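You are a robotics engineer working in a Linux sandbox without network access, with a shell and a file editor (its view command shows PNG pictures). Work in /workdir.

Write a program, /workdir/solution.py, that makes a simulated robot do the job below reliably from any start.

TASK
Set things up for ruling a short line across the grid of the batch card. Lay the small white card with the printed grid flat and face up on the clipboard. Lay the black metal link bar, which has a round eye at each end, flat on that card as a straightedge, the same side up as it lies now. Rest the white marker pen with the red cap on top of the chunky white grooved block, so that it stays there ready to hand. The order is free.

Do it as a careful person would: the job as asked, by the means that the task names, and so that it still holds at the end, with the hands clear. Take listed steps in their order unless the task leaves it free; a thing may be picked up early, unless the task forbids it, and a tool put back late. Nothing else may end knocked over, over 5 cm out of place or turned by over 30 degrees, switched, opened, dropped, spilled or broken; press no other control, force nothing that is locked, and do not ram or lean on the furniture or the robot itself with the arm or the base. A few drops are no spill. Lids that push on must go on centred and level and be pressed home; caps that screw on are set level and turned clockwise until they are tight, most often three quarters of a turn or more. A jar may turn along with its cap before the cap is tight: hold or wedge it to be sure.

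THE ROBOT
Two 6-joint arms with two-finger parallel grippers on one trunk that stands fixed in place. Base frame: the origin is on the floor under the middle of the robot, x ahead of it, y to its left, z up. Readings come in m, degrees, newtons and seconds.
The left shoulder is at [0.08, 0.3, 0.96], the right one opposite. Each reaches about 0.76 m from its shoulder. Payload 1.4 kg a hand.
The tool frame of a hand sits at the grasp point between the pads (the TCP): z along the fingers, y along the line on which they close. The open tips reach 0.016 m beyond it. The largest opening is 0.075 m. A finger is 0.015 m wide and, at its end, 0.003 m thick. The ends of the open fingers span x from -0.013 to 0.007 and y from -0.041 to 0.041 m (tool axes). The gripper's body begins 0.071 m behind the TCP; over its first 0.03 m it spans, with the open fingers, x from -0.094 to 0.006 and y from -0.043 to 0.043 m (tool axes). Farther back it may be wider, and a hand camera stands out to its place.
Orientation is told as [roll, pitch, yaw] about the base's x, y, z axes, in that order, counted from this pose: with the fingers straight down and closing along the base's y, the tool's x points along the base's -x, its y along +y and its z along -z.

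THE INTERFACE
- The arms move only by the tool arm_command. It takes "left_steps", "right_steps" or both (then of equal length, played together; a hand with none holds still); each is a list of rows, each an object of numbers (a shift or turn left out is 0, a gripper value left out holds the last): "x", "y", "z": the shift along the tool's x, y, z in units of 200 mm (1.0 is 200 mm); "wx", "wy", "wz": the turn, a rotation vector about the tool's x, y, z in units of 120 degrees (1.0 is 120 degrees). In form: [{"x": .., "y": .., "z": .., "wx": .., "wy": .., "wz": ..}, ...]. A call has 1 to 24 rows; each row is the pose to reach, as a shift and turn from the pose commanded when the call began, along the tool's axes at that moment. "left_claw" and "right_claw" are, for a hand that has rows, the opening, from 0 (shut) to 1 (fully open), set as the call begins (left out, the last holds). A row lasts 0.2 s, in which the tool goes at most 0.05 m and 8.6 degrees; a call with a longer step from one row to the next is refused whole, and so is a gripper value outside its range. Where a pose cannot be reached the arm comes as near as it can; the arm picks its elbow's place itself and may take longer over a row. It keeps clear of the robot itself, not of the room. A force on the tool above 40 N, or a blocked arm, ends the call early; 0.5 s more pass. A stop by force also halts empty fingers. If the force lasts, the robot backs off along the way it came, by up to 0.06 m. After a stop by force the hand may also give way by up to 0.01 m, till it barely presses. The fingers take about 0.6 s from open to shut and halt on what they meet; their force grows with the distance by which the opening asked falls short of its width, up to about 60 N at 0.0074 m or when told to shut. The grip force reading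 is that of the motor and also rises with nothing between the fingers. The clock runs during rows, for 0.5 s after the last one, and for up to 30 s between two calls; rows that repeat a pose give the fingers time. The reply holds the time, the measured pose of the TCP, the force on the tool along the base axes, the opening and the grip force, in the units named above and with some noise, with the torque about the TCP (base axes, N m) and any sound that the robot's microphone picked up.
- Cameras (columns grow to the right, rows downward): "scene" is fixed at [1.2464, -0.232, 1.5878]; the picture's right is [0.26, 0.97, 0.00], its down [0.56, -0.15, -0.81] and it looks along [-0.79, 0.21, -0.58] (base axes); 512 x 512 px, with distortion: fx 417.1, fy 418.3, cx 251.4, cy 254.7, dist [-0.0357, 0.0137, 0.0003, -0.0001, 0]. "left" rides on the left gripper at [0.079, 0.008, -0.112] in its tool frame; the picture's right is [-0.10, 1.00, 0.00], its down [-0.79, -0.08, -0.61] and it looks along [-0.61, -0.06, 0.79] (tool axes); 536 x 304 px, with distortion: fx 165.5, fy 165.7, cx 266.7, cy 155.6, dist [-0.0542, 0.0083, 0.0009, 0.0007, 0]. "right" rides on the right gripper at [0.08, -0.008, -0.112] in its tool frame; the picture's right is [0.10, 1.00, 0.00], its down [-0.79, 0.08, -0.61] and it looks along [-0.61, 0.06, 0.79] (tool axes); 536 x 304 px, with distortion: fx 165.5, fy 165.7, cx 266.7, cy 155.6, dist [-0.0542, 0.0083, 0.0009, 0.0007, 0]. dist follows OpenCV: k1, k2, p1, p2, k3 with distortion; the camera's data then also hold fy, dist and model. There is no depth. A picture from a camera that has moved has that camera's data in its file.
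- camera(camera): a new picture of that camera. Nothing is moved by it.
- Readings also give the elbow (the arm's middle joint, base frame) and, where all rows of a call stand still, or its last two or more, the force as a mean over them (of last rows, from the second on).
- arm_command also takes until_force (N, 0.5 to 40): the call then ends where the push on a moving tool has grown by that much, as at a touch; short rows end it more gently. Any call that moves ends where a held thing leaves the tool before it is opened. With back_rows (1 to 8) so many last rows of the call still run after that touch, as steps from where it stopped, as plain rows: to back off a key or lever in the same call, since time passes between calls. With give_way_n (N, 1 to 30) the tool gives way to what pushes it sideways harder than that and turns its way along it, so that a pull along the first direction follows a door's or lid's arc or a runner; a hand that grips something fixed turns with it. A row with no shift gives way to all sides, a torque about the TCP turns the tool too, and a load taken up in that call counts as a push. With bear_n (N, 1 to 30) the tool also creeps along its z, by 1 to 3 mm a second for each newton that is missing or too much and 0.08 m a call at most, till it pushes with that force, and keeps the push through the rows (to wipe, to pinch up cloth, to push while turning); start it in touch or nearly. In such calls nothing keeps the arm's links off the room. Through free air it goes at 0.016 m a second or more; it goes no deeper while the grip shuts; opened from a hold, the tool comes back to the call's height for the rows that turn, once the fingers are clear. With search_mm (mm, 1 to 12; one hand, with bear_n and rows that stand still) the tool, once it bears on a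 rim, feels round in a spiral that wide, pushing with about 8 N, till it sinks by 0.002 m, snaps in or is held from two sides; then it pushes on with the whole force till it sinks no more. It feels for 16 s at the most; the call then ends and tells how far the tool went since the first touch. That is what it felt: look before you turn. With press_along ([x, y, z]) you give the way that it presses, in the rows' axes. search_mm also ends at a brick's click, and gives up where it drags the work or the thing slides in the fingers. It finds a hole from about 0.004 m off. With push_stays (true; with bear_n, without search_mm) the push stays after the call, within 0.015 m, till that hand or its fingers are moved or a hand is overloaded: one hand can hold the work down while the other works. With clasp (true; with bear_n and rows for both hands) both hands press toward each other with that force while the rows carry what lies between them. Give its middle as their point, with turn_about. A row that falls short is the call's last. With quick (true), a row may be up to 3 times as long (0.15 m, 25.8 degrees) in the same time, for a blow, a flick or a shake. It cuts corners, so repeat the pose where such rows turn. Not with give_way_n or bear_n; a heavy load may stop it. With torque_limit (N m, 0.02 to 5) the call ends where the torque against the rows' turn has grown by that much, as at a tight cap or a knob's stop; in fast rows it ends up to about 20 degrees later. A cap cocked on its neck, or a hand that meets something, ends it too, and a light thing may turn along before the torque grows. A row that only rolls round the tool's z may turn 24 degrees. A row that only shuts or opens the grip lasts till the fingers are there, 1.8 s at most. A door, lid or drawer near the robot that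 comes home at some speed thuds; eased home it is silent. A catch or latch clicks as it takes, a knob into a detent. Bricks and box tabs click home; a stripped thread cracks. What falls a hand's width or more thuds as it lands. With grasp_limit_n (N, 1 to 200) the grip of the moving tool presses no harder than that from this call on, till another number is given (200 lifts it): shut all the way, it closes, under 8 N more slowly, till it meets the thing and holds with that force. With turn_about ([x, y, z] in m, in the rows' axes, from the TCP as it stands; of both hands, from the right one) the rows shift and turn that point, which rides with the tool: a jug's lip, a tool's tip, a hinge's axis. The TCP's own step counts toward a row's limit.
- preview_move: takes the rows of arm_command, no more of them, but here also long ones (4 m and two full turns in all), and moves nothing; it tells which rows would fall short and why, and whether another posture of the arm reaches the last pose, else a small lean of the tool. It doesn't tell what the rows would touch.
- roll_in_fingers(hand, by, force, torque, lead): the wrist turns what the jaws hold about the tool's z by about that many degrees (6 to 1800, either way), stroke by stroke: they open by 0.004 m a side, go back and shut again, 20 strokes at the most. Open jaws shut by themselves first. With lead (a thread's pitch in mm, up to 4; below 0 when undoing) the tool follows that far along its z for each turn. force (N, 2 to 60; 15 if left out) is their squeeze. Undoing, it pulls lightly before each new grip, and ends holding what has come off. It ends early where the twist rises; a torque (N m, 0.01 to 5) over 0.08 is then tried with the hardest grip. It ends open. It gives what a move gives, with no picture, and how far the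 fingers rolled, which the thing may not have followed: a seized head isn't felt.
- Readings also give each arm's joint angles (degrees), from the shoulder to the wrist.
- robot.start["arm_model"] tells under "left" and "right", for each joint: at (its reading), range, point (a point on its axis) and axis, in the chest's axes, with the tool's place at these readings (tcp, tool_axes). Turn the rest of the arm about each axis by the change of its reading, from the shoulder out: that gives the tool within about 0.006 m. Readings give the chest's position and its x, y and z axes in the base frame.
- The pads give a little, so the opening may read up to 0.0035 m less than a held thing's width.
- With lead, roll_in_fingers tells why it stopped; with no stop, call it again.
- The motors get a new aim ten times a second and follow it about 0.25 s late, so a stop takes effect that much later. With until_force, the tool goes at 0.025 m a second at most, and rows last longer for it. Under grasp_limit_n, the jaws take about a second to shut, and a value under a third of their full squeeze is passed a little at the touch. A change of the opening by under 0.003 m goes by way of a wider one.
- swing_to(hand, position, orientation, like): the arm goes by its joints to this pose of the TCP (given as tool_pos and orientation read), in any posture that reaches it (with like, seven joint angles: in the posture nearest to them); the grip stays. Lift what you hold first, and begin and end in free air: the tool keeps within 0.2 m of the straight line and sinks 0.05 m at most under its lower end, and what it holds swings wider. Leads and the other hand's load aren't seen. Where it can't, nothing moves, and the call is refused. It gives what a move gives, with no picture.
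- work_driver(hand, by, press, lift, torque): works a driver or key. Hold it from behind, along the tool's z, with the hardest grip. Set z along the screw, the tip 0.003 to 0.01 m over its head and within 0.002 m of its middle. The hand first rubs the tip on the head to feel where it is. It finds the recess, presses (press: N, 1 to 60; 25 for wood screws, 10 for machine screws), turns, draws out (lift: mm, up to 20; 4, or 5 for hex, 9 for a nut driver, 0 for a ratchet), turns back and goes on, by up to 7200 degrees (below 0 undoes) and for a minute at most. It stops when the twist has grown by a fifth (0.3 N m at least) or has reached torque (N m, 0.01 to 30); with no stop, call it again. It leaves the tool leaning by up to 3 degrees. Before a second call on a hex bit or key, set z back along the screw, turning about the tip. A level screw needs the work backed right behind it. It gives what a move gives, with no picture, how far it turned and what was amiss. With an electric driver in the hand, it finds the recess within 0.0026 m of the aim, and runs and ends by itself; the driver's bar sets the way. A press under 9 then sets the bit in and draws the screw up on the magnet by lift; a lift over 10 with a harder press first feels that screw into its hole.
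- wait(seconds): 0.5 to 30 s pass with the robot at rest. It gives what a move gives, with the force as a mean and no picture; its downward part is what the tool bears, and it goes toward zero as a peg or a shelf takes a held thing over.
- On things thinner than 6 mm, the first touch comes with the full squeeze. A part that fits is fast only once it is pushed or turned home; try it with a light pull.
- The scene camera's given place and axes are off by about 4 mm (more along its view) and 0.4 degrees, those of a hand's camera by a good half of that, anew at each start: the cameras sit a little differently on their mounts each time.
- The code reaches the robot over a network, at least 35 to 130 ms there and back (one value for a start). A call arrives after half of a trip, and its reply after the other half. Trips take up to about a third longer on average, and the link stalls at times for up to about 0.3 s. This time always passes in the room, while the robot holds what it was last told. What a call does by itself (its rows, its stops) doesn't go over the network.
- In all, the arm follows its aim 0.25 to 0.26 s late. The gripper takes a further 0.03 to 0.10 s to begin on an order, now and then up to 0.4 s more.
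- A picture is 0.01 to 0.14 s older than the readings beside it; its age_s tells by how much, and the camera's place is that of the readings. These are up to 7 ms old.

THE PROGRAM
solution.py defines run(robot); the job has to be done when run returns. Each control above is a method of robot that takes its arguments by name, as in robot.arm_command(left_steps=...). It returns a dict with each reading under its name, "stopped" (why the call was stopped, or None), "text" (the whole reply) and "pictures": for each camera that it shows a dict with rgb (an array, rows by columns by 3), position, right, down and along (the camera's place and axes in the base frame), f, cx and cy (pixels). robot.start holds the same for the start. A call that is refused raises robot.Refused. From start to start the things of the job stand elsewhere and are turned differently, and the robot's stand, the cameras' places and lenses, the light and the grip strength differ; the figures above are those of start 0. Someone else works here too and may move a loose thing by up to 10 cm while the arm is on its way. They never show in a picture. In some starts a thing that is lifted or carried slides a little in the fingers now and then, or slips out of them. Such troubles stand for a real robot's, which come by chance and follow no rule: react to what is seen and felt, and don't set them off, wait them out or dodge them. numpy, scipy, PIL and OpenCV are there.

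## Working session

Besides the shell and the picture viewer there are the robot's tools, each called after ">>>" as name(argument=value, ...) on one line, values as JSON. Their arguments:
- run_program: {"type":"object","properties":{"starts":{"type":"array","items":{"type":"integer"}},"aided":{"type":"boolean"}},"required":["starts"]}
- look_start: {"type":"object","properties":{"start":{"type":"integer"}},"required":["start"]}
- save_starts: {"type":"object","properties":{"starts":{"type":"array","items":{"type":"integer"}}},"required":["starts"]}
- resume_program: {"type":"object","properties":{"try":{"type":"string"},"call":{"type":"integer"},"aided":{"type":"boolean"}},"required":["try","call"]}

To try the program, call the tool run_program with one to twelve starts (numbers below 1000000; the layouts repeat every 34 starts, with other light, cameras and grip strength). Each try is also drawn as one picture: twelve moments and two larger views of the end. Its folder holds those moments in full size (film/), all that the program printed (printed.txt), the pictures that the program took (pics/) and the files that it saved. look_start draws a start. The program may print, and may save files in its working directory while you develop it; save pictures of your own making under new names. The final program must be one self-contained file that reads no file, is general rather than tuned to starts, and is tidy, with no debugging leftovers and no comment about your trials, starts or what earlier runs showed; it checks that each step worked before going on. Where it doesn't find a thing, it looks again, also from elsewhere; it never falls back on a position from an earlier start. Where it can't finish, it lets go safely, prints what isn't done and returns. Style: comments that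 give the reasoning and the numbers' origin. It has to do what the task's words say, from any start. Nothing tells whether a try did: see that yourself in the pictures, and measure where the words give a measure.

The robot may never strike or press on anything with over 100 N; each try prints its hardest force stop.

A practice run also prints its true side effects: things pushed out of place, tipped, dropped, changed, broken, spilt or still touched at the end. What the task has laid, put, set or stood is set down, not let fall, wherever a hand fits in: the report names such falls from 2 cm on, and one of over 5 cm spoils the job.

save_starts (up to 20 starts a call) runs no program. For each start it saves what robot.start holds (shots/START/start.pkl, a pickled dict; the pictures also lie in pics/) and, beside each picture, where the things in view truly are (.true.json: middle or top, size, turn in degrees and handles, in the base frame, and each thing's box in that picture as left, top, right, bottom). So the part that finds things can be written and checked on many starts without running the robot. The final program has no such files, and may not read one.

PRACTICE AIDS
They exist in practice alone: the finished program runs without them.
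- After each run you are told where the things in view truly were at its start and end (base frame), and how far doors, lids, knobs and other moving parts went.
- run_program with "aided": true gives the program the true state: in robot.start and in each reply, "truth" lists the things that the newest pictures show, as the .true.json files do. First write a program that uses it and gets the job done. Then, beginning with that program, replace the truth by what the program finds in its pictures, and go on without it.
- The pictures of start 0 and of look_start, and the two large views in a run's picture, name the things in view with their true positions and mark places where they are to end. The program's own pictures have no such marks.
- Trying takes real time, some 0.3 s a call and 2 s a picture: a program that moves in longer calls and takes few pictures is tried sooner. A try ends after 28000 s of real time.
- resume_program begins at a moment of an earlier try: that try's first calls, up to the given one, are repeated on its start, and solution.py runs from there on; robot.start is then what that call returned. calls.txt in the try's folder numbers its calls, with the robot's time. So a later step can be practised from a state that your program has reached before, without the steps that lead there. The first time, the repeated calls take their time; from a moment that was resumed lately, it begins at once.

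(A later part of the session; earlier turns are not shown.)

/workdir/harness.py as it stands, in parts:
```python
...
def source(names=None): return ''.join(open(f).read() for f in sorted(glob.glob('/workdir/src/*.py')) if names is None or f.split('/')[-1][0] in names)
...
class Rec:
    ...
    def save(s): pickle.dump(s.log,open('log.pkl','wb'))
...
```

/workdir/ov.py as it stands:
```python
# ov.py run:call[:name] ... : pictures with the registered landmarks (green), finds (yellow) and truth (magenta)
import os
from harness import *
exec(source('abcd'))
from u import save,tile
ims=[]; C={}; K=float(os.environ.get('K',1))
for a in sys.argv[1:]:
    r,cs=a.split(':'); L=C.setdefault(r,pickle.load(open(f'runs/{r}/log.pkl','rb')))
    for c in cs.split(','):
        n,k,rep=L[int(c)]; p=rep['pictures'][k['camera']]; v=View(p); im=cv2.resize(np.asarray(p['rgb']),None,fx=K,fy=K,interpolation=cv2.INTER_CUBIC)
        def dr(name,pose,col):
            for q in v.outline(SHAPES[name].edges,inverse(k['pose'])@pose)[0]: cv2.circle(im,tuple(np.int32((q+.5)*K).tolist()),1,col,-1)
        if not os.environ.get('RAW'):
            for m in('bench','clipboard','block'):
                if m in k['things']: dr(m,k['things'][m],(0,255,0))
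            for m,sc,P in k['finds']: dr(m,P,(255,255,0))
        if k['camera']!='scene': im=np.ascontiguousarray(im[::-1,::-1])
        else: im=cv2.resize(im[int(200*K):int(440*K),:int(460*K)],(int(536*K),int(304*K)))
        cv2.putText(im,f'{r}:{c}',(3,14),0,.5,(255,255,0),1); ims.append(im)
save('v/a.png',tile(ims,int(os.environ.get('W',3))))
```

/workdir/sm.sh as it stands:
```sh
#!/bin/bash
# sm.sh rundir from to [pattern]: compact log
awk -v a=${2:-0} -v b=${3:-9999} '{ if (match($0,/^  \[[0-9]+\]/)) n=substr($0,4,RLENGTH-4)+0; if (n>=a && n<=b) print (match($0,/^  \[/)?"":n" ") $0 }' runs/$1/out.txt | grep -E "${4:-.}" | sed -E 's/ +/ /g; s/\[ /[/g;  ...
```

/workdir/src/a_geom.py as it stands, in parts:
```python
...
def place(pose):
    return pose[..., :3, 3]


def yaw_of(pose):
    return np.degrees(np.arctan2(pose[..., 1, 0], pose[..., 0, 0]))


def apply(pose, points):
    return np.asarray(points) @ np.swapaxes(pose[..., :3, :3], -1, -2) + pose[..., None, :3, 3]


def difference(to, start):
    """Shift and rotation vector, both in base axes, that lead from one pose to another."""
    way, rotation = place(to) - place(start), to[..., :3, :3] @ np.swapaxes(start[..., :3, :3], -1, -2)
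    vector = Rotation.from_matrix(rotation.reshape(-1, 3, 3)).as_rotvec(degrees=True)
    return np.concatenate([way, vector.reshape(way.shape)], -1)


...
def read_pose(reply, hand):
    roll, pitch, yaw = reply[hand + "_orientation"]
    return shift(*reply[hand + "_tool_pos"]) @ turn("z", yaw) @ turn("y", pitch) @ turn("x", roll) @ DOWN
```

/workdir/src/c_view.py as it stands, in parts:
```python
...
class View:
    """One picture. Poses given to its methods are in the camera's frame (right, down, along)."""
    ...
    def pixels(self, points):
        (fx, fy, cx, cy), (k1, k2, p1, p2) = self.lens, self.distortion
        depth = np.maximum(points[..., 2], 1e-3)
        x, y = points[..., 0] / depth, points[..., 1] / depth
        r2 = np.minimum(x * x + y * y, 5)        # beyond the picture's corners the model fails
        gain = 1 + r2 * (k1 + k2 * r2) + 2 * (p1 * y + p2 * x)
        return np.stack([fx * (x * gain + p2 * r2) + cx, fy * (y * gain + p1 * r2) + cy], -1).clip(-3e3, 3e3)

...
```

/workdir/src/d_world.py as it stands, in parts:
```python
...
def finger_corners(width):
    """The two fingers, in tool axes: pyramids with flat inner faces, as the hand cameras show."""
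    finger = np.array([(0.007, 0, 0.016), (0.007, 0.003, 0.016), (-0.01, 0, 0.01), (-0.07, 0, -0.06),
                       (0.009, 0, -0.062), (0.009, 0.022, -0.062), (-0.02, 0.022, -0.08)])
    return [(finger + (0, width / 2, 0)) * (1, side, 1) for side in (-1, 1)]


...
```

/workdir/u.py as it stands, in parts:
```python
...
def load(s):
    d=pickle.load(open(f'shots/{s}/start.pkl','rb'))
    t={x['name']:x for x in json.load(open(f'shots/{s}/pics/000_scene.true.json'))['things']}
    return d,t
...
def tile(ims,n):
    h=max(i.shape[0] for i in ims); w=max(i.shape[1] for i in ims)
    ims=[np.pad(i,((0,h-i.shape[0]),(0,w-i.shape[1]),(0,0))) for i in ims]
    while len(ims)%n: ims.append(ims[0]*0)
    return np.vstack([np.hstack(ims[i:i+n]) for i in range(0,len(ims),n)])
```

View /workdir/v/a.png

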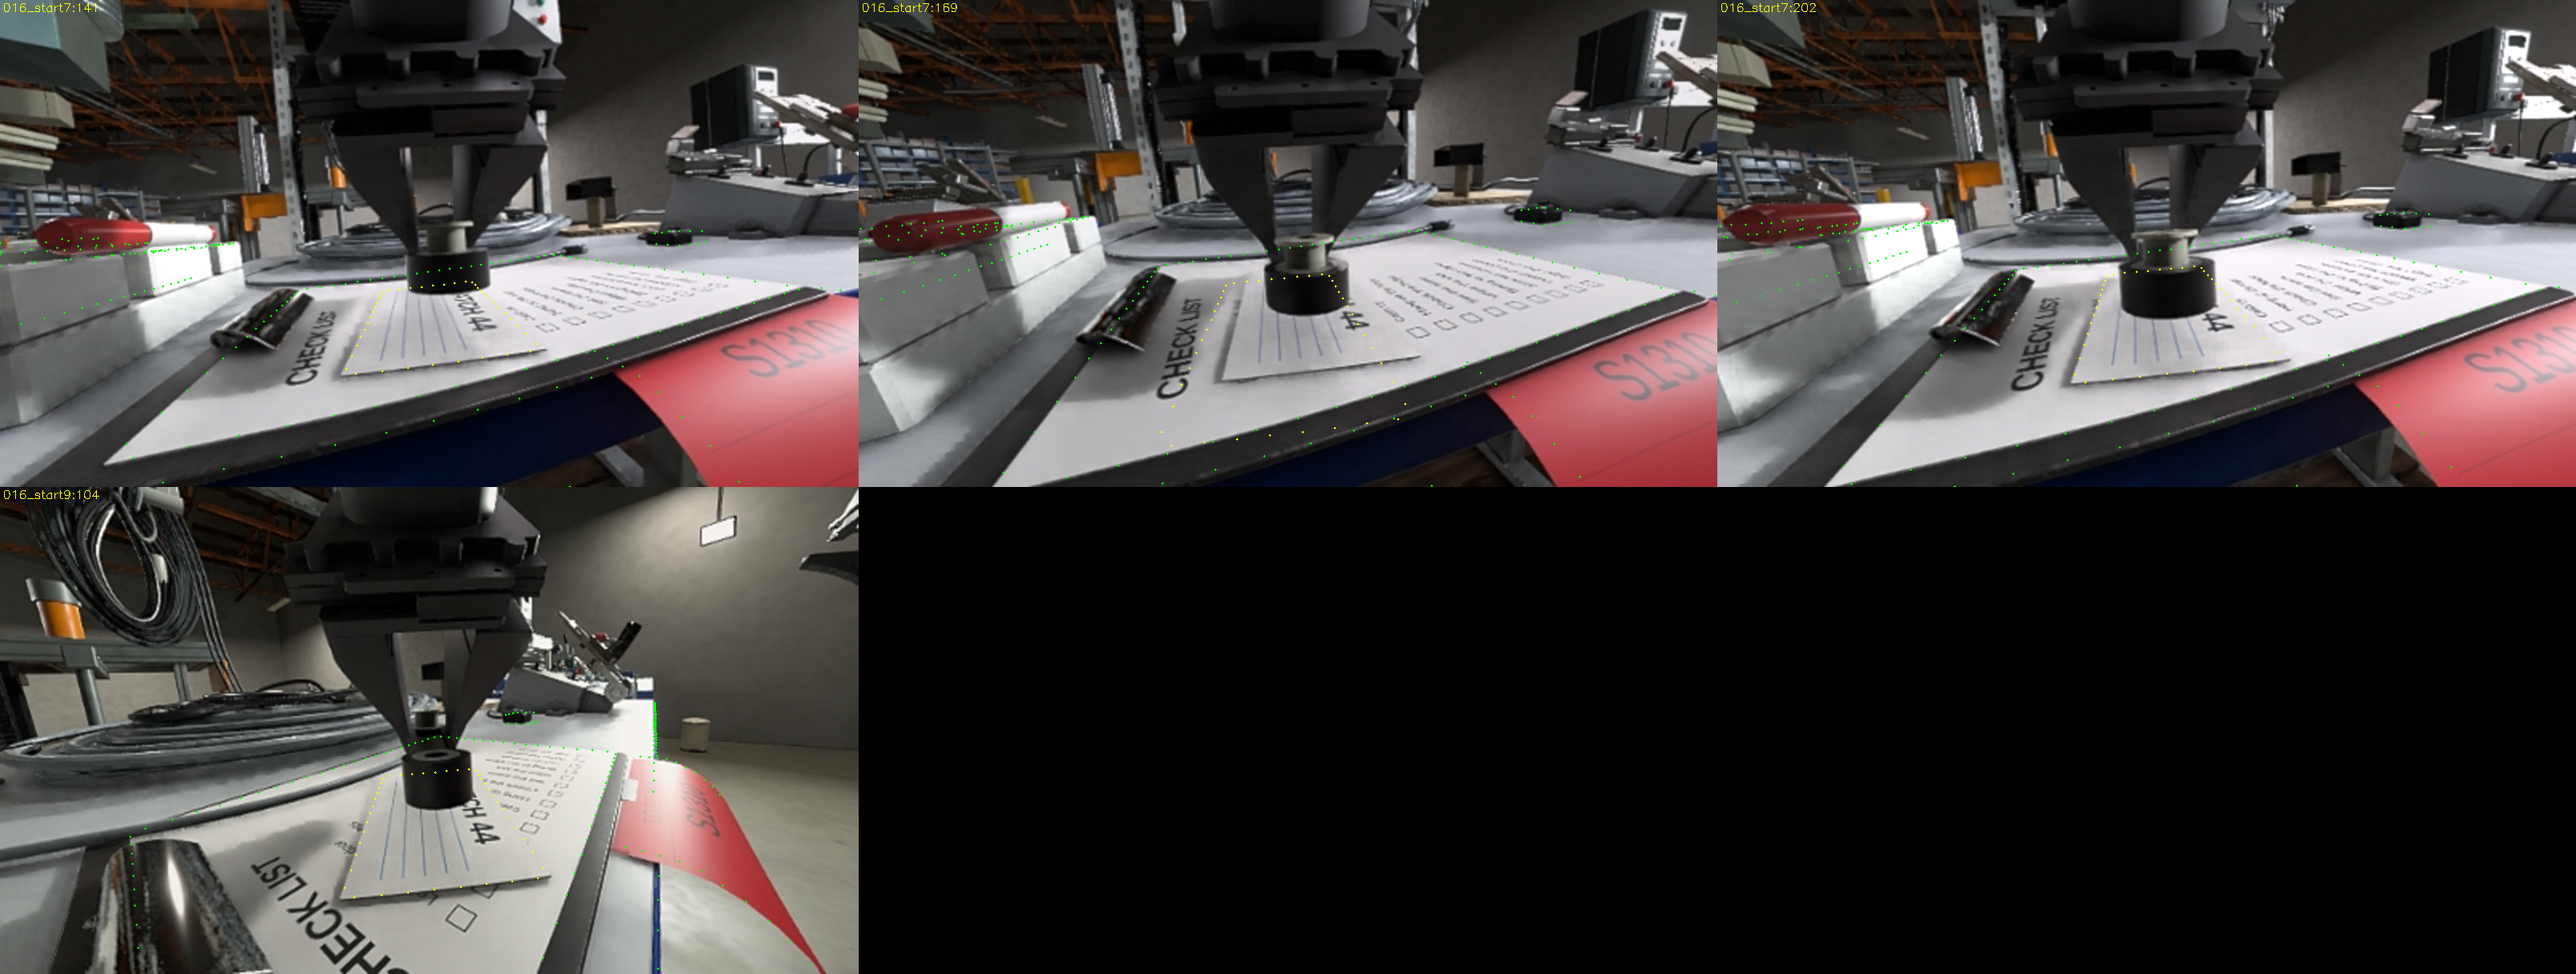

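```bash
cd /workdir && ./sm.sh 016_start8 18 130 | grep -v "look right fit" | cut -c1-200 | head -110
```

```text
18 spot card ok 0.90 [574 -341 900] 32 err [-0 -3] -0
 [19] 39s slide_card/travel/move n3 [584 -341 950] lead [-1 -0 -3] 0 F [6 -1 2] w 1 0 
21 spot card ok 0.87 [573 -340 900] 32 err [-1 -2] -0
 [22] 43s slide_card/touch_down n7 [581 -340 916] lead [-0 -1 1] 0 F [8 -1 4] w 1 0 
 [23] 44s slide_card/touch_down n1 [581 -340 915] lead [-0 -2 -3] 0 F [7 0 4] w 1 0 
 [24] 44s slide_card/touch_down n1 [582 -341 915] lead [-1 -2 -8] 0 F [1 0 3] w 1 0 
 [25] 45s slide_card/touch_down n1 [583 -341 915] lead [-2 -2 -13] 0 F [5 0 6] w 1 0 
 [26] 47s slide_card n7 [570 -344 916] lead [-15 -0 -14] 4 F [6 0 4] w 1 0 
28 TRUE card=[0.569, -0.34, 0.901] y32 t0
28 spot card ok 0.78 [570 -343 900] 32 err [1 -3] -0
 [29] 51s slide_card n7 [548 -344 918] lead [-16 0 -14] 3 F [7 0 4] w 1 0 
31 TRUE card=[0.549, -0.341, 0.901] y32 t0
31 spot card ok 0.84 [548 -345 900] 32 err [-0 -4] -0
 [32] 55s slide_card/ease_off n5 [548 -344 920] lead [0 -0 -1] 0 F [1 1 1] w 1 0 
 [33] 57s slide_card/move n5 [548 -344 955] lead [0 0 4] 0 F [-3 1 -2] w 1 0 
 [34] 59s look_at/travel/move n5 [527 -325 1002] lead [0 0 -2] 0 F [-11 0 -6] w 75 0 
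36 spot card ok 0.89 [547 -341 900] 32 err [-1 -0] -0
36 pinch -35 78 90 95 8 goal [596 -0 904] 127.0
 [37] 68s carry_card/travel/move n21 [449 -344 972] lead [-2 2 -3] 0 F [3 0 0] w 54 0 
 [40] 72s carry_card/move n5 [449 -342 912] lead [-2 0 -4] 0 F [0 0 2] w 54 0 
42 TRUE card=[0.531, -0.334, 0.901] y43 t0
 [43] 74s carry_card/settle/nudge n1 [446 -342 906] lead [-2 0 -2] 0 F [0 0 3] w 54 0 
 [44] 76s carry_card/nudge n7 [471 -344 908] lead [8 1 -3] 1 F [-13 2 7] w 54 0 
 [45] 77s carry_card/settle/nudge n3 [472 -343 908] lead [17 2 -2] 2 F [-24 5 7] w 54 0 
 [46] 78s carry_card/settle/nudge n1 [471 -345 909] lead [0 0 0] 0 F [-2 1 1] w 55 0 stopped in row 1 (right hand): the force on the tool passed its limit at 40 N (the readings are from after the stop
 [47] 80s carry_card/settle/nudge n3 [472 -344 908] lead [8 1 1] 1 F [-15 3 4] w 54 0 stops so far: 1, the hardest at 40 N
 [48] 80s carry_card/settle/nudge n1 [473 -345 907] lead [17 3 2] 3 F [-26 6 11] w 54 0 stops so far: 1, the hardest at 40 N
 [51] 86s carry_card/grip n4 [468 -345 908] lead [0 0 0] 0 F [-3 0 0] w 25 0 stopped in row 1 (right hand): the force on the tool passed its limit at 43 N (the readings are from after the stop); the c
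 [52] 88s carry_card/move n11 [472 -345 910] lead [0 0 0] 0 F [-4 4 2] w 12 8 stopped in row 9 (right hand): the force on the tool passed its limit at 49 N (the readings are from after the stop); the 
54 TRUE card=[0.529, -0.335, 0.905] y42 t7
 [55] 91s carry_card/travel/move n20 [474 -346 926] lead [0 0 0] 0 F [1 0 2] w 11 0 stopped in row 4 (right hand): the held thing left the tool; the commanded pose is now the measured one stops so far
57 TRUE card=[0.535, -0.336, 0.911] y43 t14
 [59] 101s carry_card/nudge n35 [608 -76 938] lead [2 2 3] 0 F [-11 -1 2] w 11 0 stops so far: 3, the hardest at 49 N
 [60] 102s carry_card/settle/nudge n1 [611 -72 943] lead [2 1 2] 0 F [-5 0 0] w 11 0 stops so far: 3, the hardest at 49 N
62 TRUE card=[0.609, -0.273, 0.901] y-18 t0
 [63] 106s carry_card/grip n4 [612 -72 943] lead [1 1 1] 0 F [-4 -1 0] w 11 0 stops so far: 3, the hardest at 49 N
 [66] 114s carry_card/nudge n24 [615 -64 931] lead [2 1 0] 0 F [-1 0 1] w 29 0 stops so far: 3, the hardest at 49 N
 [69] 119s carry_card/nudge n15 [597 -94 924] lead [0 -4 5] 0 F [10 2 1] w 30 0 stops so far: 3, the hardest at 49 N
 [72] 122s carry_card/move n3 [581 -101 961] lead [0 0 14] 1 F [7 1 0] w 30 0 stops so far: 3, the hardest at 49 N
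 [73] 126s look_at/travel/move n14 [534 -3 982] lead [1 2 17] 2 F [-4 -2 -3] w 75 0 stops so far: 3, the hardest at 49 N
75 spot card NO 0.17 [607 -9 904] 132 err [-1 263] 150
 [76] 132s look_at/travel/move n16 [574 -19 997] lead [2 -1 2] 0 F [-4 -2 0] w 75 0 stops so far: 3, the hardest at 49 N
78 spot card NO 0.20 [606 -14 904] 130 err [-2 258] 148
 [80] 142s look_at/travel/move n27 [573 -3 988] lead [2 2 12] 1 F [4 2 1] w 75 0 stops so far: 3, the hardest at 49 N
82 spot card NO 0.21 [604 -12 904] 130 err [-4 260] 148
 [83] 149s other_views/travel/move n20 [301 -333 1008] lead [-1 3 1] 0 F [4 1 2] w 75 0 stops so far: 3, the hardest at 49 N
 [84] look scene fit 0.64
84 spot card ok 0.70 [604 -272 900] -18 err [-4 0] 0
 [85] 154s look_at/travel/move n12 [558 -256 995] lead [5 4 5] 0 F [-6 -1 -3] w 75 0 stops so far: 3, the hardest at 49 N
87 spot card ok 0.90 [604 -270 900] -18 err [-4 2] 0
 [88] 158s slide_card/travel/move n5 [626 -271 944] lead [2 0 2] 0 F [9 1 3] w 2 0 stops so far: 3, the hardest at 49 N
90 spot card ok 0.83 [605 -273 900] -18 err [-3 -0] 0
 [91] 162s slide_card/touch_down n9 [632 -273 918] lead [0 -0 -1] 0 F [5 1 3] w 2 0 stops so far: 3, the hardest at 49 N
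 [92] 163s slide_card/touch_down n1 [634 -273 917] lead [-2 -0 -6] 1 F [9 1 6] w 2 0 stops so far: 3, the hardest at 49 N
 [93] 164s slide_card/touch_down n1 [635 -273 917] lead [-4 -1 -11] 2 F [5 1 6] w 2 0 stops so far: 3, the hardest at 49 N
 [94] 164s slide_card/touch_down n1 [636 -273 916] lead [-7 -1 -15] 2 F [6 0 8] w 2 0 stops so far: 3, the hardest at 49 N
 [95] 167s slide_card n10 [602 -285 917] lead [-17 -2 -16] 5 F [7 1 3] w 2 0 stops so far: 3, the hardest at 49 N
97 TRUE card=[0.588, -0.283, 0.901] y-17 t0
97 spot card ok 0.73 [585 -284 900] -17 err [-2 -1] -0
 [98] 172s slide_card n10 [560 -293 919] lead [-18 -3 -16] 5 F [6 1 4] w 2 0 stops so far: 3, the hardest at 49 N
100 TRUE card=[0.55, -0.29, 0.901] y-17 t0
100 spot card ok 0.69 [551 -293 900] -16 err [1 -3] 1
 [101] 175s slide_card n3 [552 -296 919] lead [-18 -1 -16] 5 F [2 1 3] w 2 0 stops so far: 3, the hardest at 49 N
103 TRUE card=[0.54, -0.292, 0.901] y-16 t0
103 spot card ok 0.74 [538 -295 900] -15 err [-1 -3] 1
 [104] 179s slide_card/ease_off n5 [552 -295 919] lead [-1 -1 -1] 0 F [1 0 3] w 2 0 stops so far: 3, the hardest at 49 N
 [105] 180s slide_card/move n5 [548 -295 943] lead [4 0 17] 1 F [0 0 -2] w 2 0 stops so far: 3, the hardest at 49 N
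 [106] 183s look_at/travel/move n10 [516 -313 997] lead [2 -1 2] 0 F [-10 1 -5] w 75 0 stops so far: 3, the hardest at 49 N
108 spot card ok 0.87 [535 -294 900] -17 err [-4 -2] -1
108 pinch 5 78 -90 -10 0 goal [599 11 904] -27.0
 [109] 192s carry_card/travel/move n19 [440 -290 967] lead [1 2 1] 0 F [-1 -1 5] w 55 0 stops so far: 3, the hardest at 49 N
 [112] 196s carry_card/move n5 [439 -288 905] lead [1 0 2] 0 F [-2 1 4] w 55 0 stops so far: 3, the hardest at 49 N
 [115] 198s carry_card/settle/nudge n1 [439 -288 904] lead [4 1 3] 0 F [-2 -1 2] w 55 0 stops so far: 3, the hardest at 49 N
 [116] 199s carry_card/settle/nudge n1 [441 -288 905] lead [4 1 2] 0 F [-1 -1 2] w 55 0 stops so far: 3, the hardest at 49 N
 [117] 201s carry_card/nudge n7 [473 -286 908] lead [7 0 2] 0 F [-7 1 2] w 54 0 stops so far: 3, the hardest at 49 N
 [118] 202s carry_card/settle/nudge n1 [473 -286 907] lead [10 -0 3] 0 F [-12 1 5] w 54 0 stops so far: 3, the hardest at 49 N
 [119] 202s carry_card/settle/nudge n1 [474 -286 908] lead [12 -1 3] 0 F [-16 2 3] w 54 0 stops so far: 3, the hardest at 49 N
 [120] 203s carry_card/settle/nudge n1 [474 -287 907] lead [14 -1 3] 0 F [-20 4 8] w 54 0 stops so far: 3, the hardest at 49 N
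 [121] 204s carry_card/settle/nudge n1 [474 -287 907] lead [16 -1 4] 0 F [-24 4 13] w 54 0 stops so far: 3, the hardest at 49 N
 [124] 212s carry_card/grip n4 [469 -289 906] lead [22 -0 5] 0 F [-33 5 9] w 7 50 stops so far: 3, the hardest at 49 N
 [125] 215s carry_card/move n10 [521 -288 961] lead [4 0 11] 1 F [-1 1 -3] w 1 51 stops so far: 3, the hardest at 49 N
127 TRUE card=[0.584, -0.295, 0.943] y-17 t15
 [128] 220s carry_card/travel/move n14 [539 25 967] lead [2 1 4] 1 F [-3 -4 0] w 1 51 stops so far: 3, the hardest at 49 N
130 TRUE card=[0.595, 0.007, 0.955] y-27 t20
```

```bash
cd /workdir && for r in 016_start2 016_start3 016_start7 016_start9 016_start10 011_start1 011_start4; do echo $r; ./sm.sh $r 0 999 . | grep -A14 "pinch" | grep -E "pinch|nudge|grip" | cut -c1-130|head -7; done; K=2 W=2 python3 ov.py 016_start8:39,42,50,123
```

```text
016_start2
41 pinch 10 78 -90 -10 0 goal [606 18 904] 159.0
 [48] 81s carry_card/settle/nudge n1 [448 -308 909] lead [-0 2 -0] 0 F [0 -1 2] w 55 0 
 [49] 83s carry_card/nudge n7 [480 -307 911] lead [1 1 -3] 1 F [-2 0 2] w 55 0 
 [50] 84s carry_card/settle/nudge n1 [483 -307 910] lead [1 0 -3] 0 F [-2 0 0] w 55 0 
 [53] 88s carry_card/grip n4 [486 -307 918] lead [-1 0 -10] 2 F [-1 0 -2] w 1 56 
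016_start3
36 pinch -5 78 -90 25 0 goal [523 82 904] -26.0
 [43] 79s carry_card/nudge n7 [430 -255 910] lead [2 0 -1] 0 F [-2 0 2] w 54 0 
 [44] 80s carry_card/settle/nudge n1 [433 -254 910] lead [1 0 -1] 0 F [-3 0 2] w 54 0 
 [47] 84s carry_card/grip n4 [437 -253 918] lead [-2 -0 -10] 2 F [-2 0 2] w 1 58 
016_start7
41 pinch 30 82 -90 -30 6 goal [573 35 904] 172.0
 [49] 92s carry_card/nudge n7 [475 -365 909] lead [1 -0 -3] 0 F [-3 0 2] w 54 0 
 [52] 96s carry_card/grip n4 [476 -365 910] lead [1 -0 -4] 1 F [-3 0 1] w 1 53 
 [59] 110s carry_card/nudge n7 [520 60 942] lead [-1 -0 -7] 0 F [0 -1 2] w 1 52 
016_start9
38 pinch -30 78 90 85 6 goal [600 7 904] 130.0
 [45] 79s carry_card/nudge n7 [479 -353 909] lead [1 0 -3] 0 F [-1 -1 3] w 54 0 
 [46] 80s carry_card/settle/nudge n1 [482 -353 909] lead [1 0 -3] 0 F [-3 -1 2] w 54 0 
 [49] 84s carry_card/grip n4 [485 -354 916] lead [-1 1 -10] 2 F [-1 0 0] w 1 51 
016_start10
39 pinch -5 78 -90 65 0 goal [601 65 904] 156.0
 [46] 81s carry_card/nudge n7 [476 -236 907] lead [1 0 -1] 0 F [-4 -1 3] w 55 0 
 [47] 82s carry_card/settle/nudge n1 [480 -235 909] lead [1 0 -3] 0 F [-2 0 2] w 55 0 
 [50] 86s carry_card/grip n4 [480 -234 909] lead [0 -0 -3] 0 F [-2 0 2] w 1 53 
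011_start1
31 pinch -30 78 90 85 11 goal [602 47 904] -58.0
 [37] 63s carry_card/settle/nudge n1 [454 -275 907] lead [-0 1 -1] 0 F [0 -1 2] w 54 0 
 [38] 65s carry_card/nudge n4 [488 -271 910] lead [1 -1 -4] 0 F [-3 0 1] w 54 0 
 [39] 65s carry_card/settle/nudge n1 [490 -275 906] lead [2 -0 -0] 0 F [-3 1 3] w 54 0 
 [41] 68s carry_card/grip n4 [492 -275 914] lead [-0 -1 -7] 1 F [-2 0 2] w 1 50 
 [45] 76s carry_card/settle/nudge n1 [607 -12 967] lead [-3 3 -9] 0 F [1 1 3] w 1 51 
011_start4
29 pinch 20 62 -90 -30 3 goal [548 17 904] -25.0
 [34] 58s carry_card/nudge n4 [427 -311 908] lead [2 0 2] 0 F [-4 0 1] w 55 0 
 [35] 59s carry_card/settle/nudge n1 [430 -311 911] lead [0 0 3] 0 F [0 -1 -3] w 55 0 
 [37] 61s carry_card/grip n4 [444 -311 944] lead [-11 1 -29] 6 F [-2 0 3] w 1 55 
```

View /workdir/v/a.png

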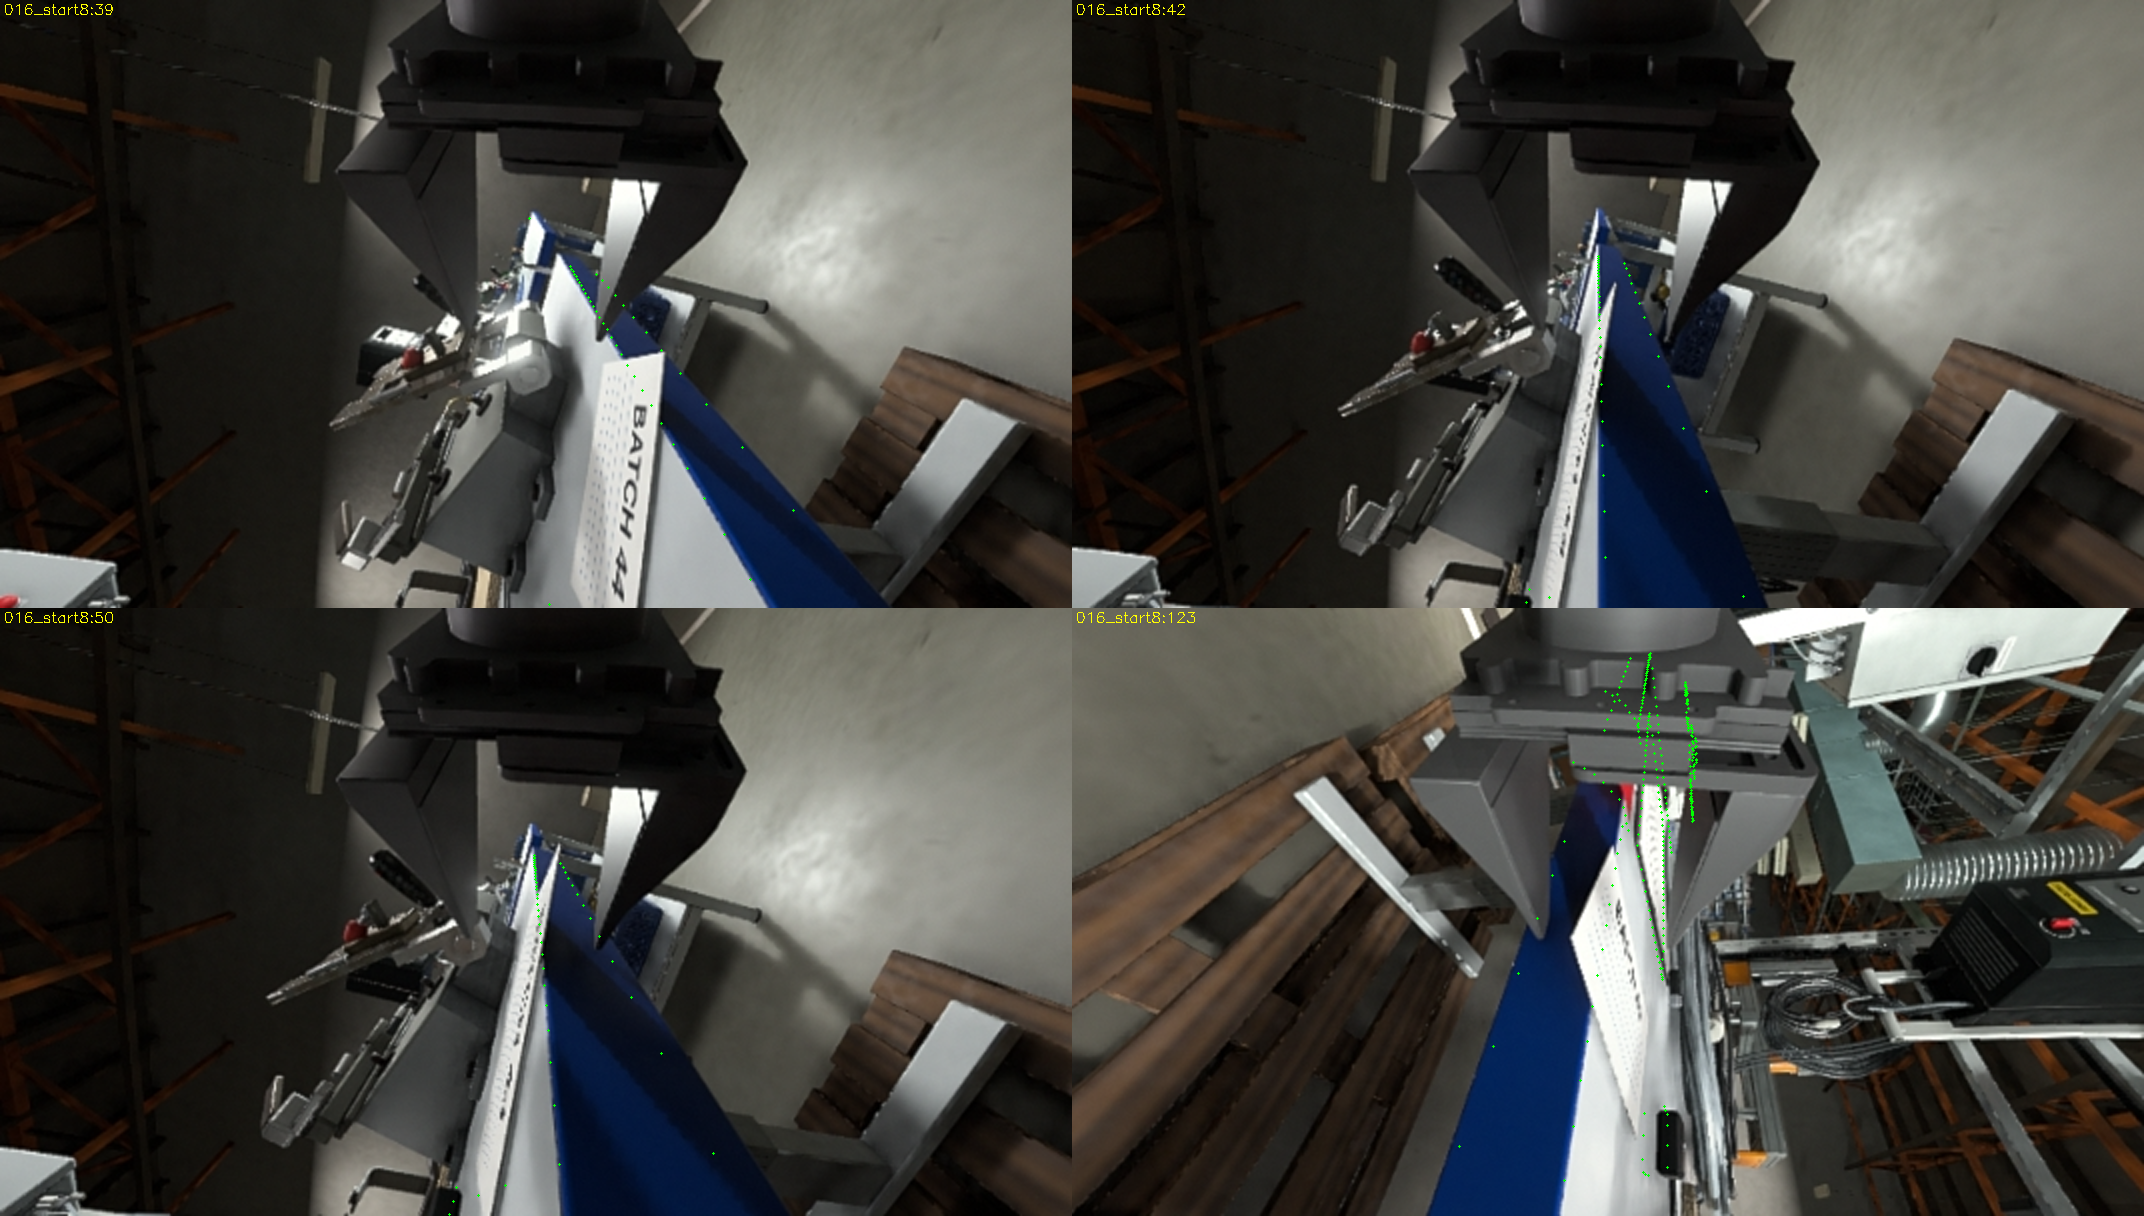

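```bash
cd /workdir && cat > t6.py <<'E'
from harness import *
exec(source('abcd'))
L=pickle.load(open('runs/016_start8/log.pkl','rb'))
for i in (43,44,45,48,116,118,121,124):
    r=L[i][2]; P=read_pose(r,'right'); print(i,place(P)*1000,r['right_orientation'],r['right_ft_force'],r['right_wrist_torque'],r['right_joint angles'],r['right_elbow'])
for i in (5,12,15,18,36,39,42,50,108,111,114,123):
    if L[i][0]=='camera':
        k=L[i][1]; print(i,k['camera'],round(k['fit'],2),place(k['things']['bench'])*1000,yaw_of(k['things']['bench']).round(2),difference(k['pose'],View(L[i][2]['pictures'][k['camera']]).told)*np.repeat([1000,1],3))
print([(t['name'],t.get('centre'),t.get('size')) for t in L[0][2]['truth']])
E
python3 t6.py;  RAW=1 K=3 W=1 python3 ov.py 016_start8:123 016_start10:49
```

```text
43 [ 449.9 -340.4  925.7] [81.3, 1.4, -125.8] [0.2, 0.4, 2.7] [-0.01, 0.04, 0.02] [4.8, 18.3, 0.0, 162.6, -79.5, 129.9, 98.8] [0.1598, -0.2913, 1.2114]
44 [ 474.9 -342.3  928.4] [81.6, 1.6, -126.1] [-12.9, 1.6, 7.2] [0.13, 0.44, 0.1] [4.2, 20.5, 0.0, 156.9, -76.4, 129.6, 98.7] [0.1708, -0.2905, 1.204]
45 [ 476.2 -340.9  927.6] [81.5, 0.7, -128.0] [-23.9, 5.2, 7.3] [0.12, 0.88, 0.02] [5.6, 20.5, 0.0, 155.8, -74.6, 132.9, 98.7] [0.1746, -0.2867, 1.2045]
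48 [ 477.  -342.9  927.4] [81.1, 0.4, -127.1] [-26.4, 6.5, 10.8] [0.11, 1.06, -0.05] [4.7, 19.9, 0.0, 155.9, -73.9, 131.2, 98.3] [0.1665, -0.2911, 1.2096]
116 [ 444.5 -284.1  924. ] [-80.4, -0.6, 96.4] [-1.1, -1.2, 2.4] [0.03, -0.04, 0.05] [10.7, 17.4, 0.0, 165.2, -83.0, 94.2, -88.7] [0.1557, -0.2831, 1.2138]
118 [ 477.3 -282.8  927.3] [-80.7, -0.6, 96.2] [-12.4, 0.9, 4.8] [0.1, 0.34, -0.08] [9.7, 19.7, 0.0, 157.7, -78.2, 93.4, -88.8] [0.168, -0.2835, 1.2084]
121 [ 477.8 -283.9  926.4] [-80.7, -0.6, 96.2] [-23.5, 4.1, 12.8] [0.07, 1.14, -0.14] [9.5, 20.0, 0.0, 157.6, -78.3, 93.2, -88.9] [0.1676, -0.2806, 1.2083]
124 [ 472.5 -285.1  924.7] [-80.7, -0.3, 95.8] [-32.6, 5.3, 8.7] [0.18, 0.56, -0.17] [9.8, 20.2, 0.0, 158.9, -79.8, 93.9, -89.0] [0.1718, -0.282, 1.2073]
5 scene 0.64 [503.2 402.7 900. ] 0.13 [-1.  -0.9  0.2  0.1 -0.1 -0. ]
15 right 0.63 [501.7 405.3 900. ] 0.04 [ -1.4  -0.4 -13.8  -1.9   2.5  -0.9]
18 right 0.65 [501.2 405.3 900. ] -0.02 [ 1.3  0.7 -6.1 -0.4  4.5 -0.6]
36 right 0.66 [501. 406. 900.] -0.09 [ 1.5  0.8 -4.7 -0.4  4.6 -0.8]
39 right 0.43 [501.  406.3 900. ] -0.13 [ -2.3  -4.  -12.2   0.7   3.1   0.8]
42 right 0.38 [501.  406.5 900. ] -0.17 [ -4.7  -3.7 -16.4   0.7   3.2   1. ]
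50 right 0.43 [500.7 406.2 900. ] -0.14 [ -3.1  -3.4 -16.1   0.3   3.4   0.7]
108 right 0.61 [499.4 407.5 900. ] -0.21 [-2.3  2.3 -2.9 -0.7  4.5 -0.8]
111 right 0.41 [499.2 407.5 900. ] -0.21 [ -1.9  -1.2 -14.   -0.8   2.9  -1.2]
114 right 0.28 [499.2 407.5 900. ] -0.21 [ -3.7  -1.4 -12.8  -0.7   2.8  -1.3]
123 right 0.36 [499.1 407.4 900. ] -0.21 [ -2.6  -1.3 -11.5  -1.    3.2  -1.3]
[('index card', [0.575, -0.338, 0.901], [0.127, 0.076, 0.002]), ('clipboard', [0.636, -0.013, 0.91], [0.228, 0.32, 0.018]), ('link arm', [0.653, 0.348, 0.907], [0.119, 0.032, 0.014]), ('marker pen', [0.62, 0.3, 0.909], [0.135, 0.02, 0.018]), ('white nest block', [0.633, 0.212, 0.935], [0.214, 0.08, 0.071]), ('near fixture clamp', [0.587, -0.537, 1.013], None), ('black link arm bush', [0.696, 0.352, 0.92], None), ('near fixture swing stop', [0.72, -0.413, 1.043], None), ('red tag', [0.493, -0.095, 0.879], [0.094, 0.16, 0.047]), ('sensor lead', [0.781, -0.5, 0.931], None), ('thin grey lead', [0.794, 0.127, 0.906], None)]
```

View /workdir/v/a.png

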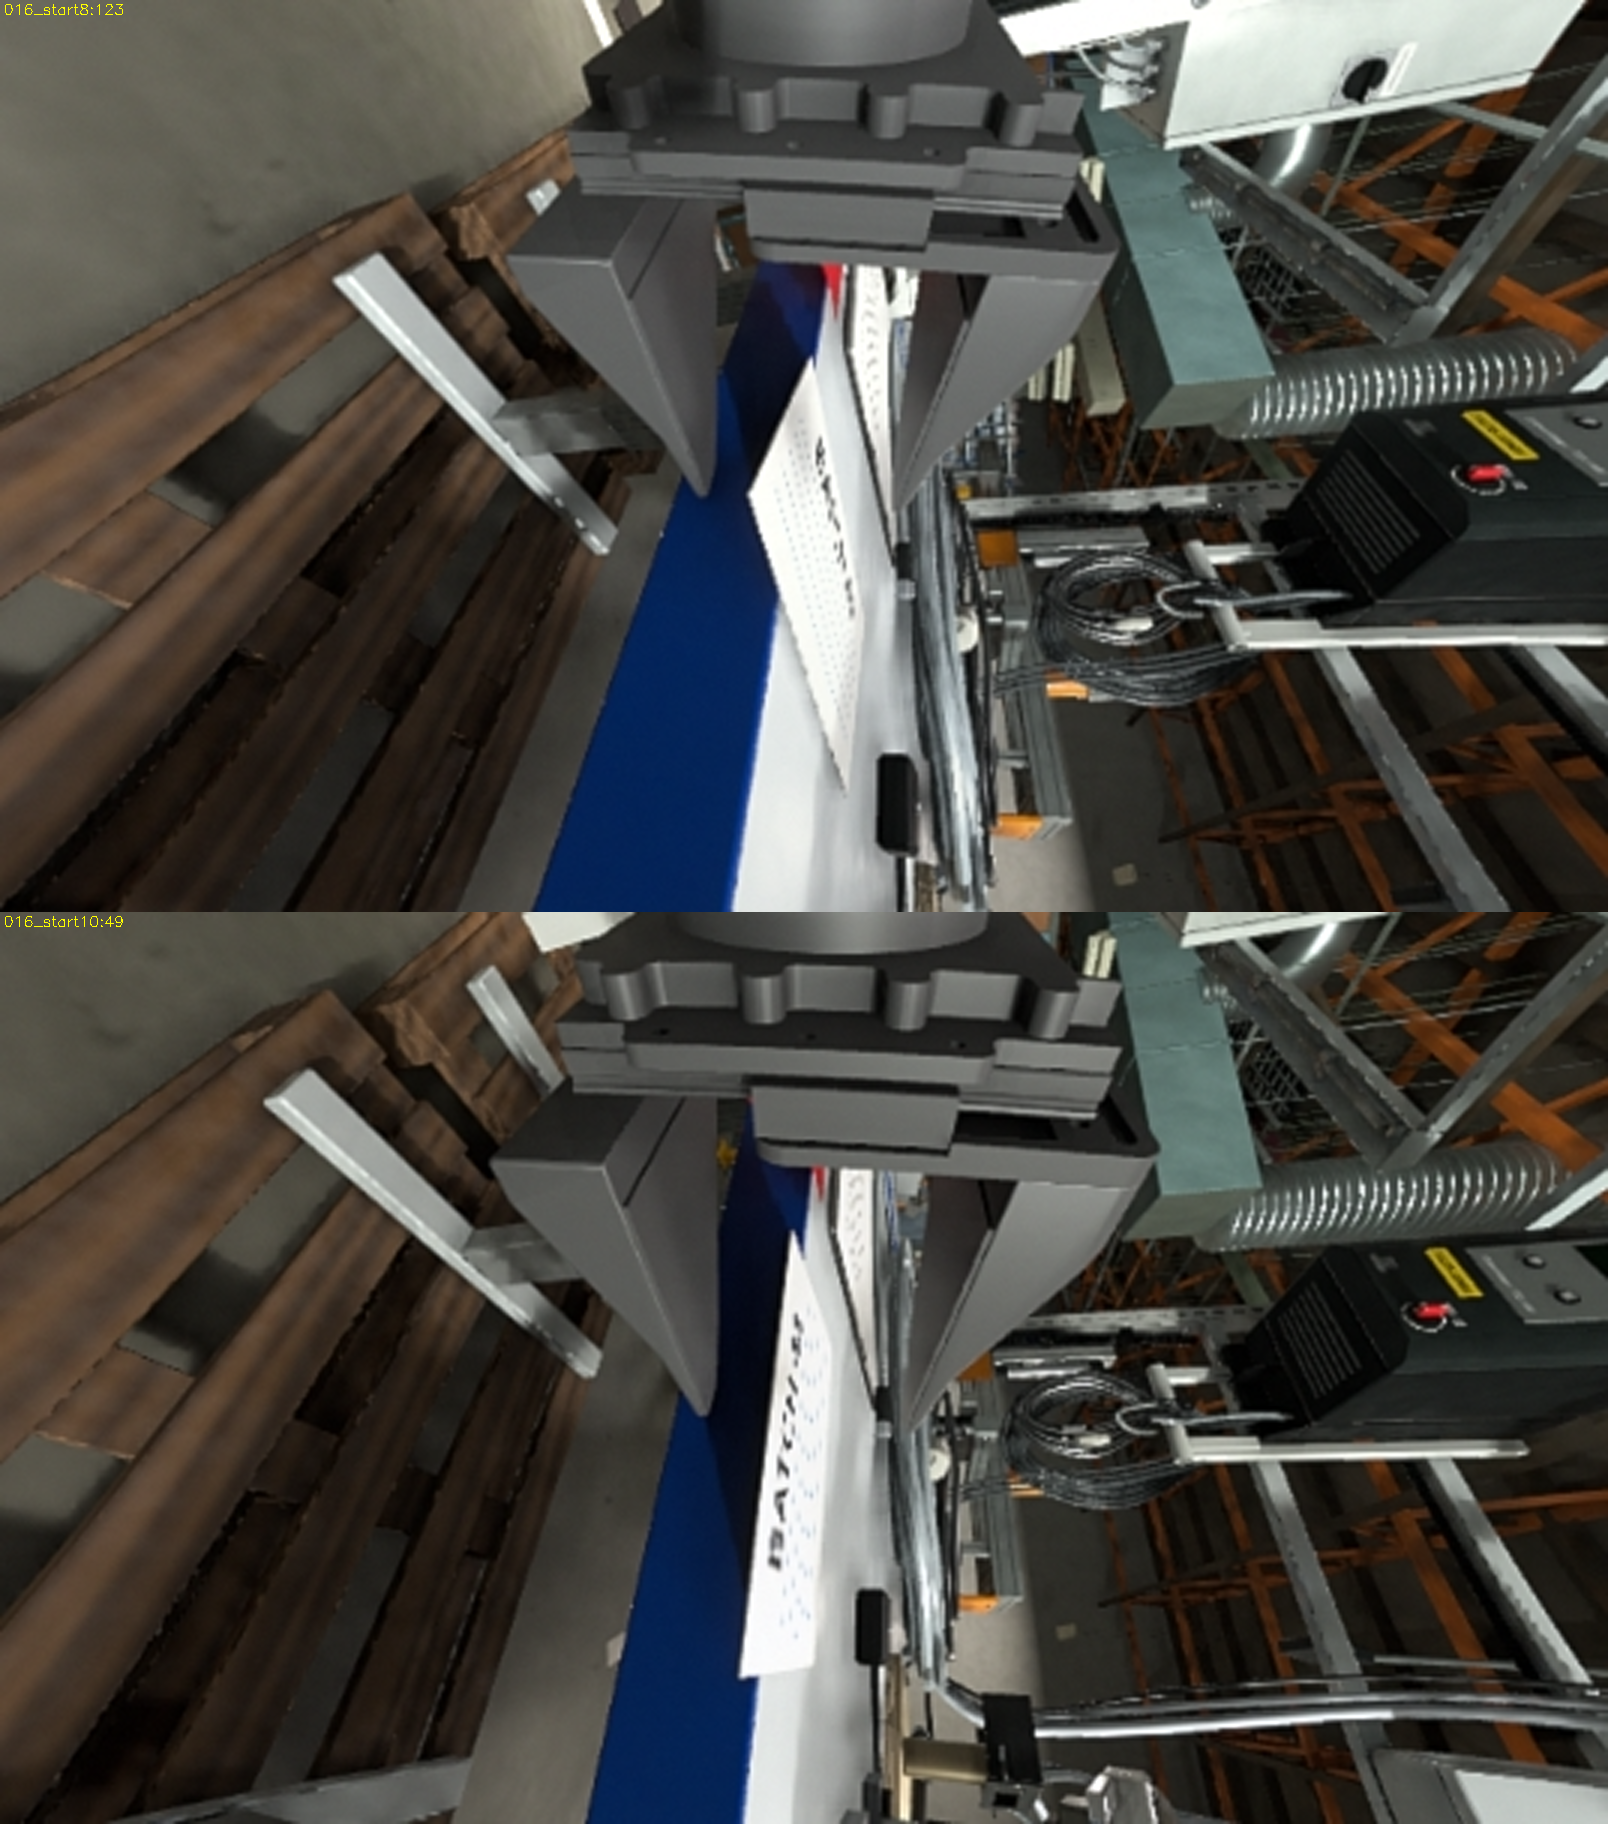

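```bash
cd /workdir && cat > t7.py <<'E'
from harness import *
exec(source('abcd'))
from u import save,tile
ims=[];K=3
for run,i in (('016_start8',36),('016_start10',39),('016_start9',38),('016_start3',36)):
    L=pickle.load(open(f'runs/{run}/log.pkl','rb')); st=L[0][2]; k=L[i][1]; h=k['camera']
    mount=inverse(read_pose(st,h))@View(st['pictures'][h]).told
    p=L[i][2]['pictures'][h]; v=View(p); im=cv2.resize(np.asarray(p['rgb']),None,fx=K,fy=K,interpolation=cv2.INTER_CUBIC)
    im=np.uint8(255*(im/255)**.7)
    print(run,place(mount)*1000,v.lens,k['width'])
    for f in finger_corners(k['width']):
        for j,q in enumerate(v.pixels(apply(inverse(mount),f))): 
            c=tuple(np.int32((q+.5)*K).tolist()); cv2.circle(im,c,2,(0,255,0),-1); cv2.putText(im,str(j),c,0,.5,(255,255,0),1)
    ims.append(im[110*K:,100*K:440*K])
save('v/a.png',tile(ims,2))
E
python3 t7.py
```

```text
016_start8 [  79.2   -7.7 -111.7] [165.5, 165.7, 266.7, 155.6] 0.0754
016_start10 [  80.3   -7.6 -111.6] [165.5, 165.7, 266.7, 155.6] 0.0752
016_start9 [  79.1   -7.6 -112.2] [165.5, 165.7, 266.7, 155.6] 0.0745
016_start3 [  79.6   -8.2 -111.8] [165.5, 165.7, 266.7, 155.6] 0.0745
```

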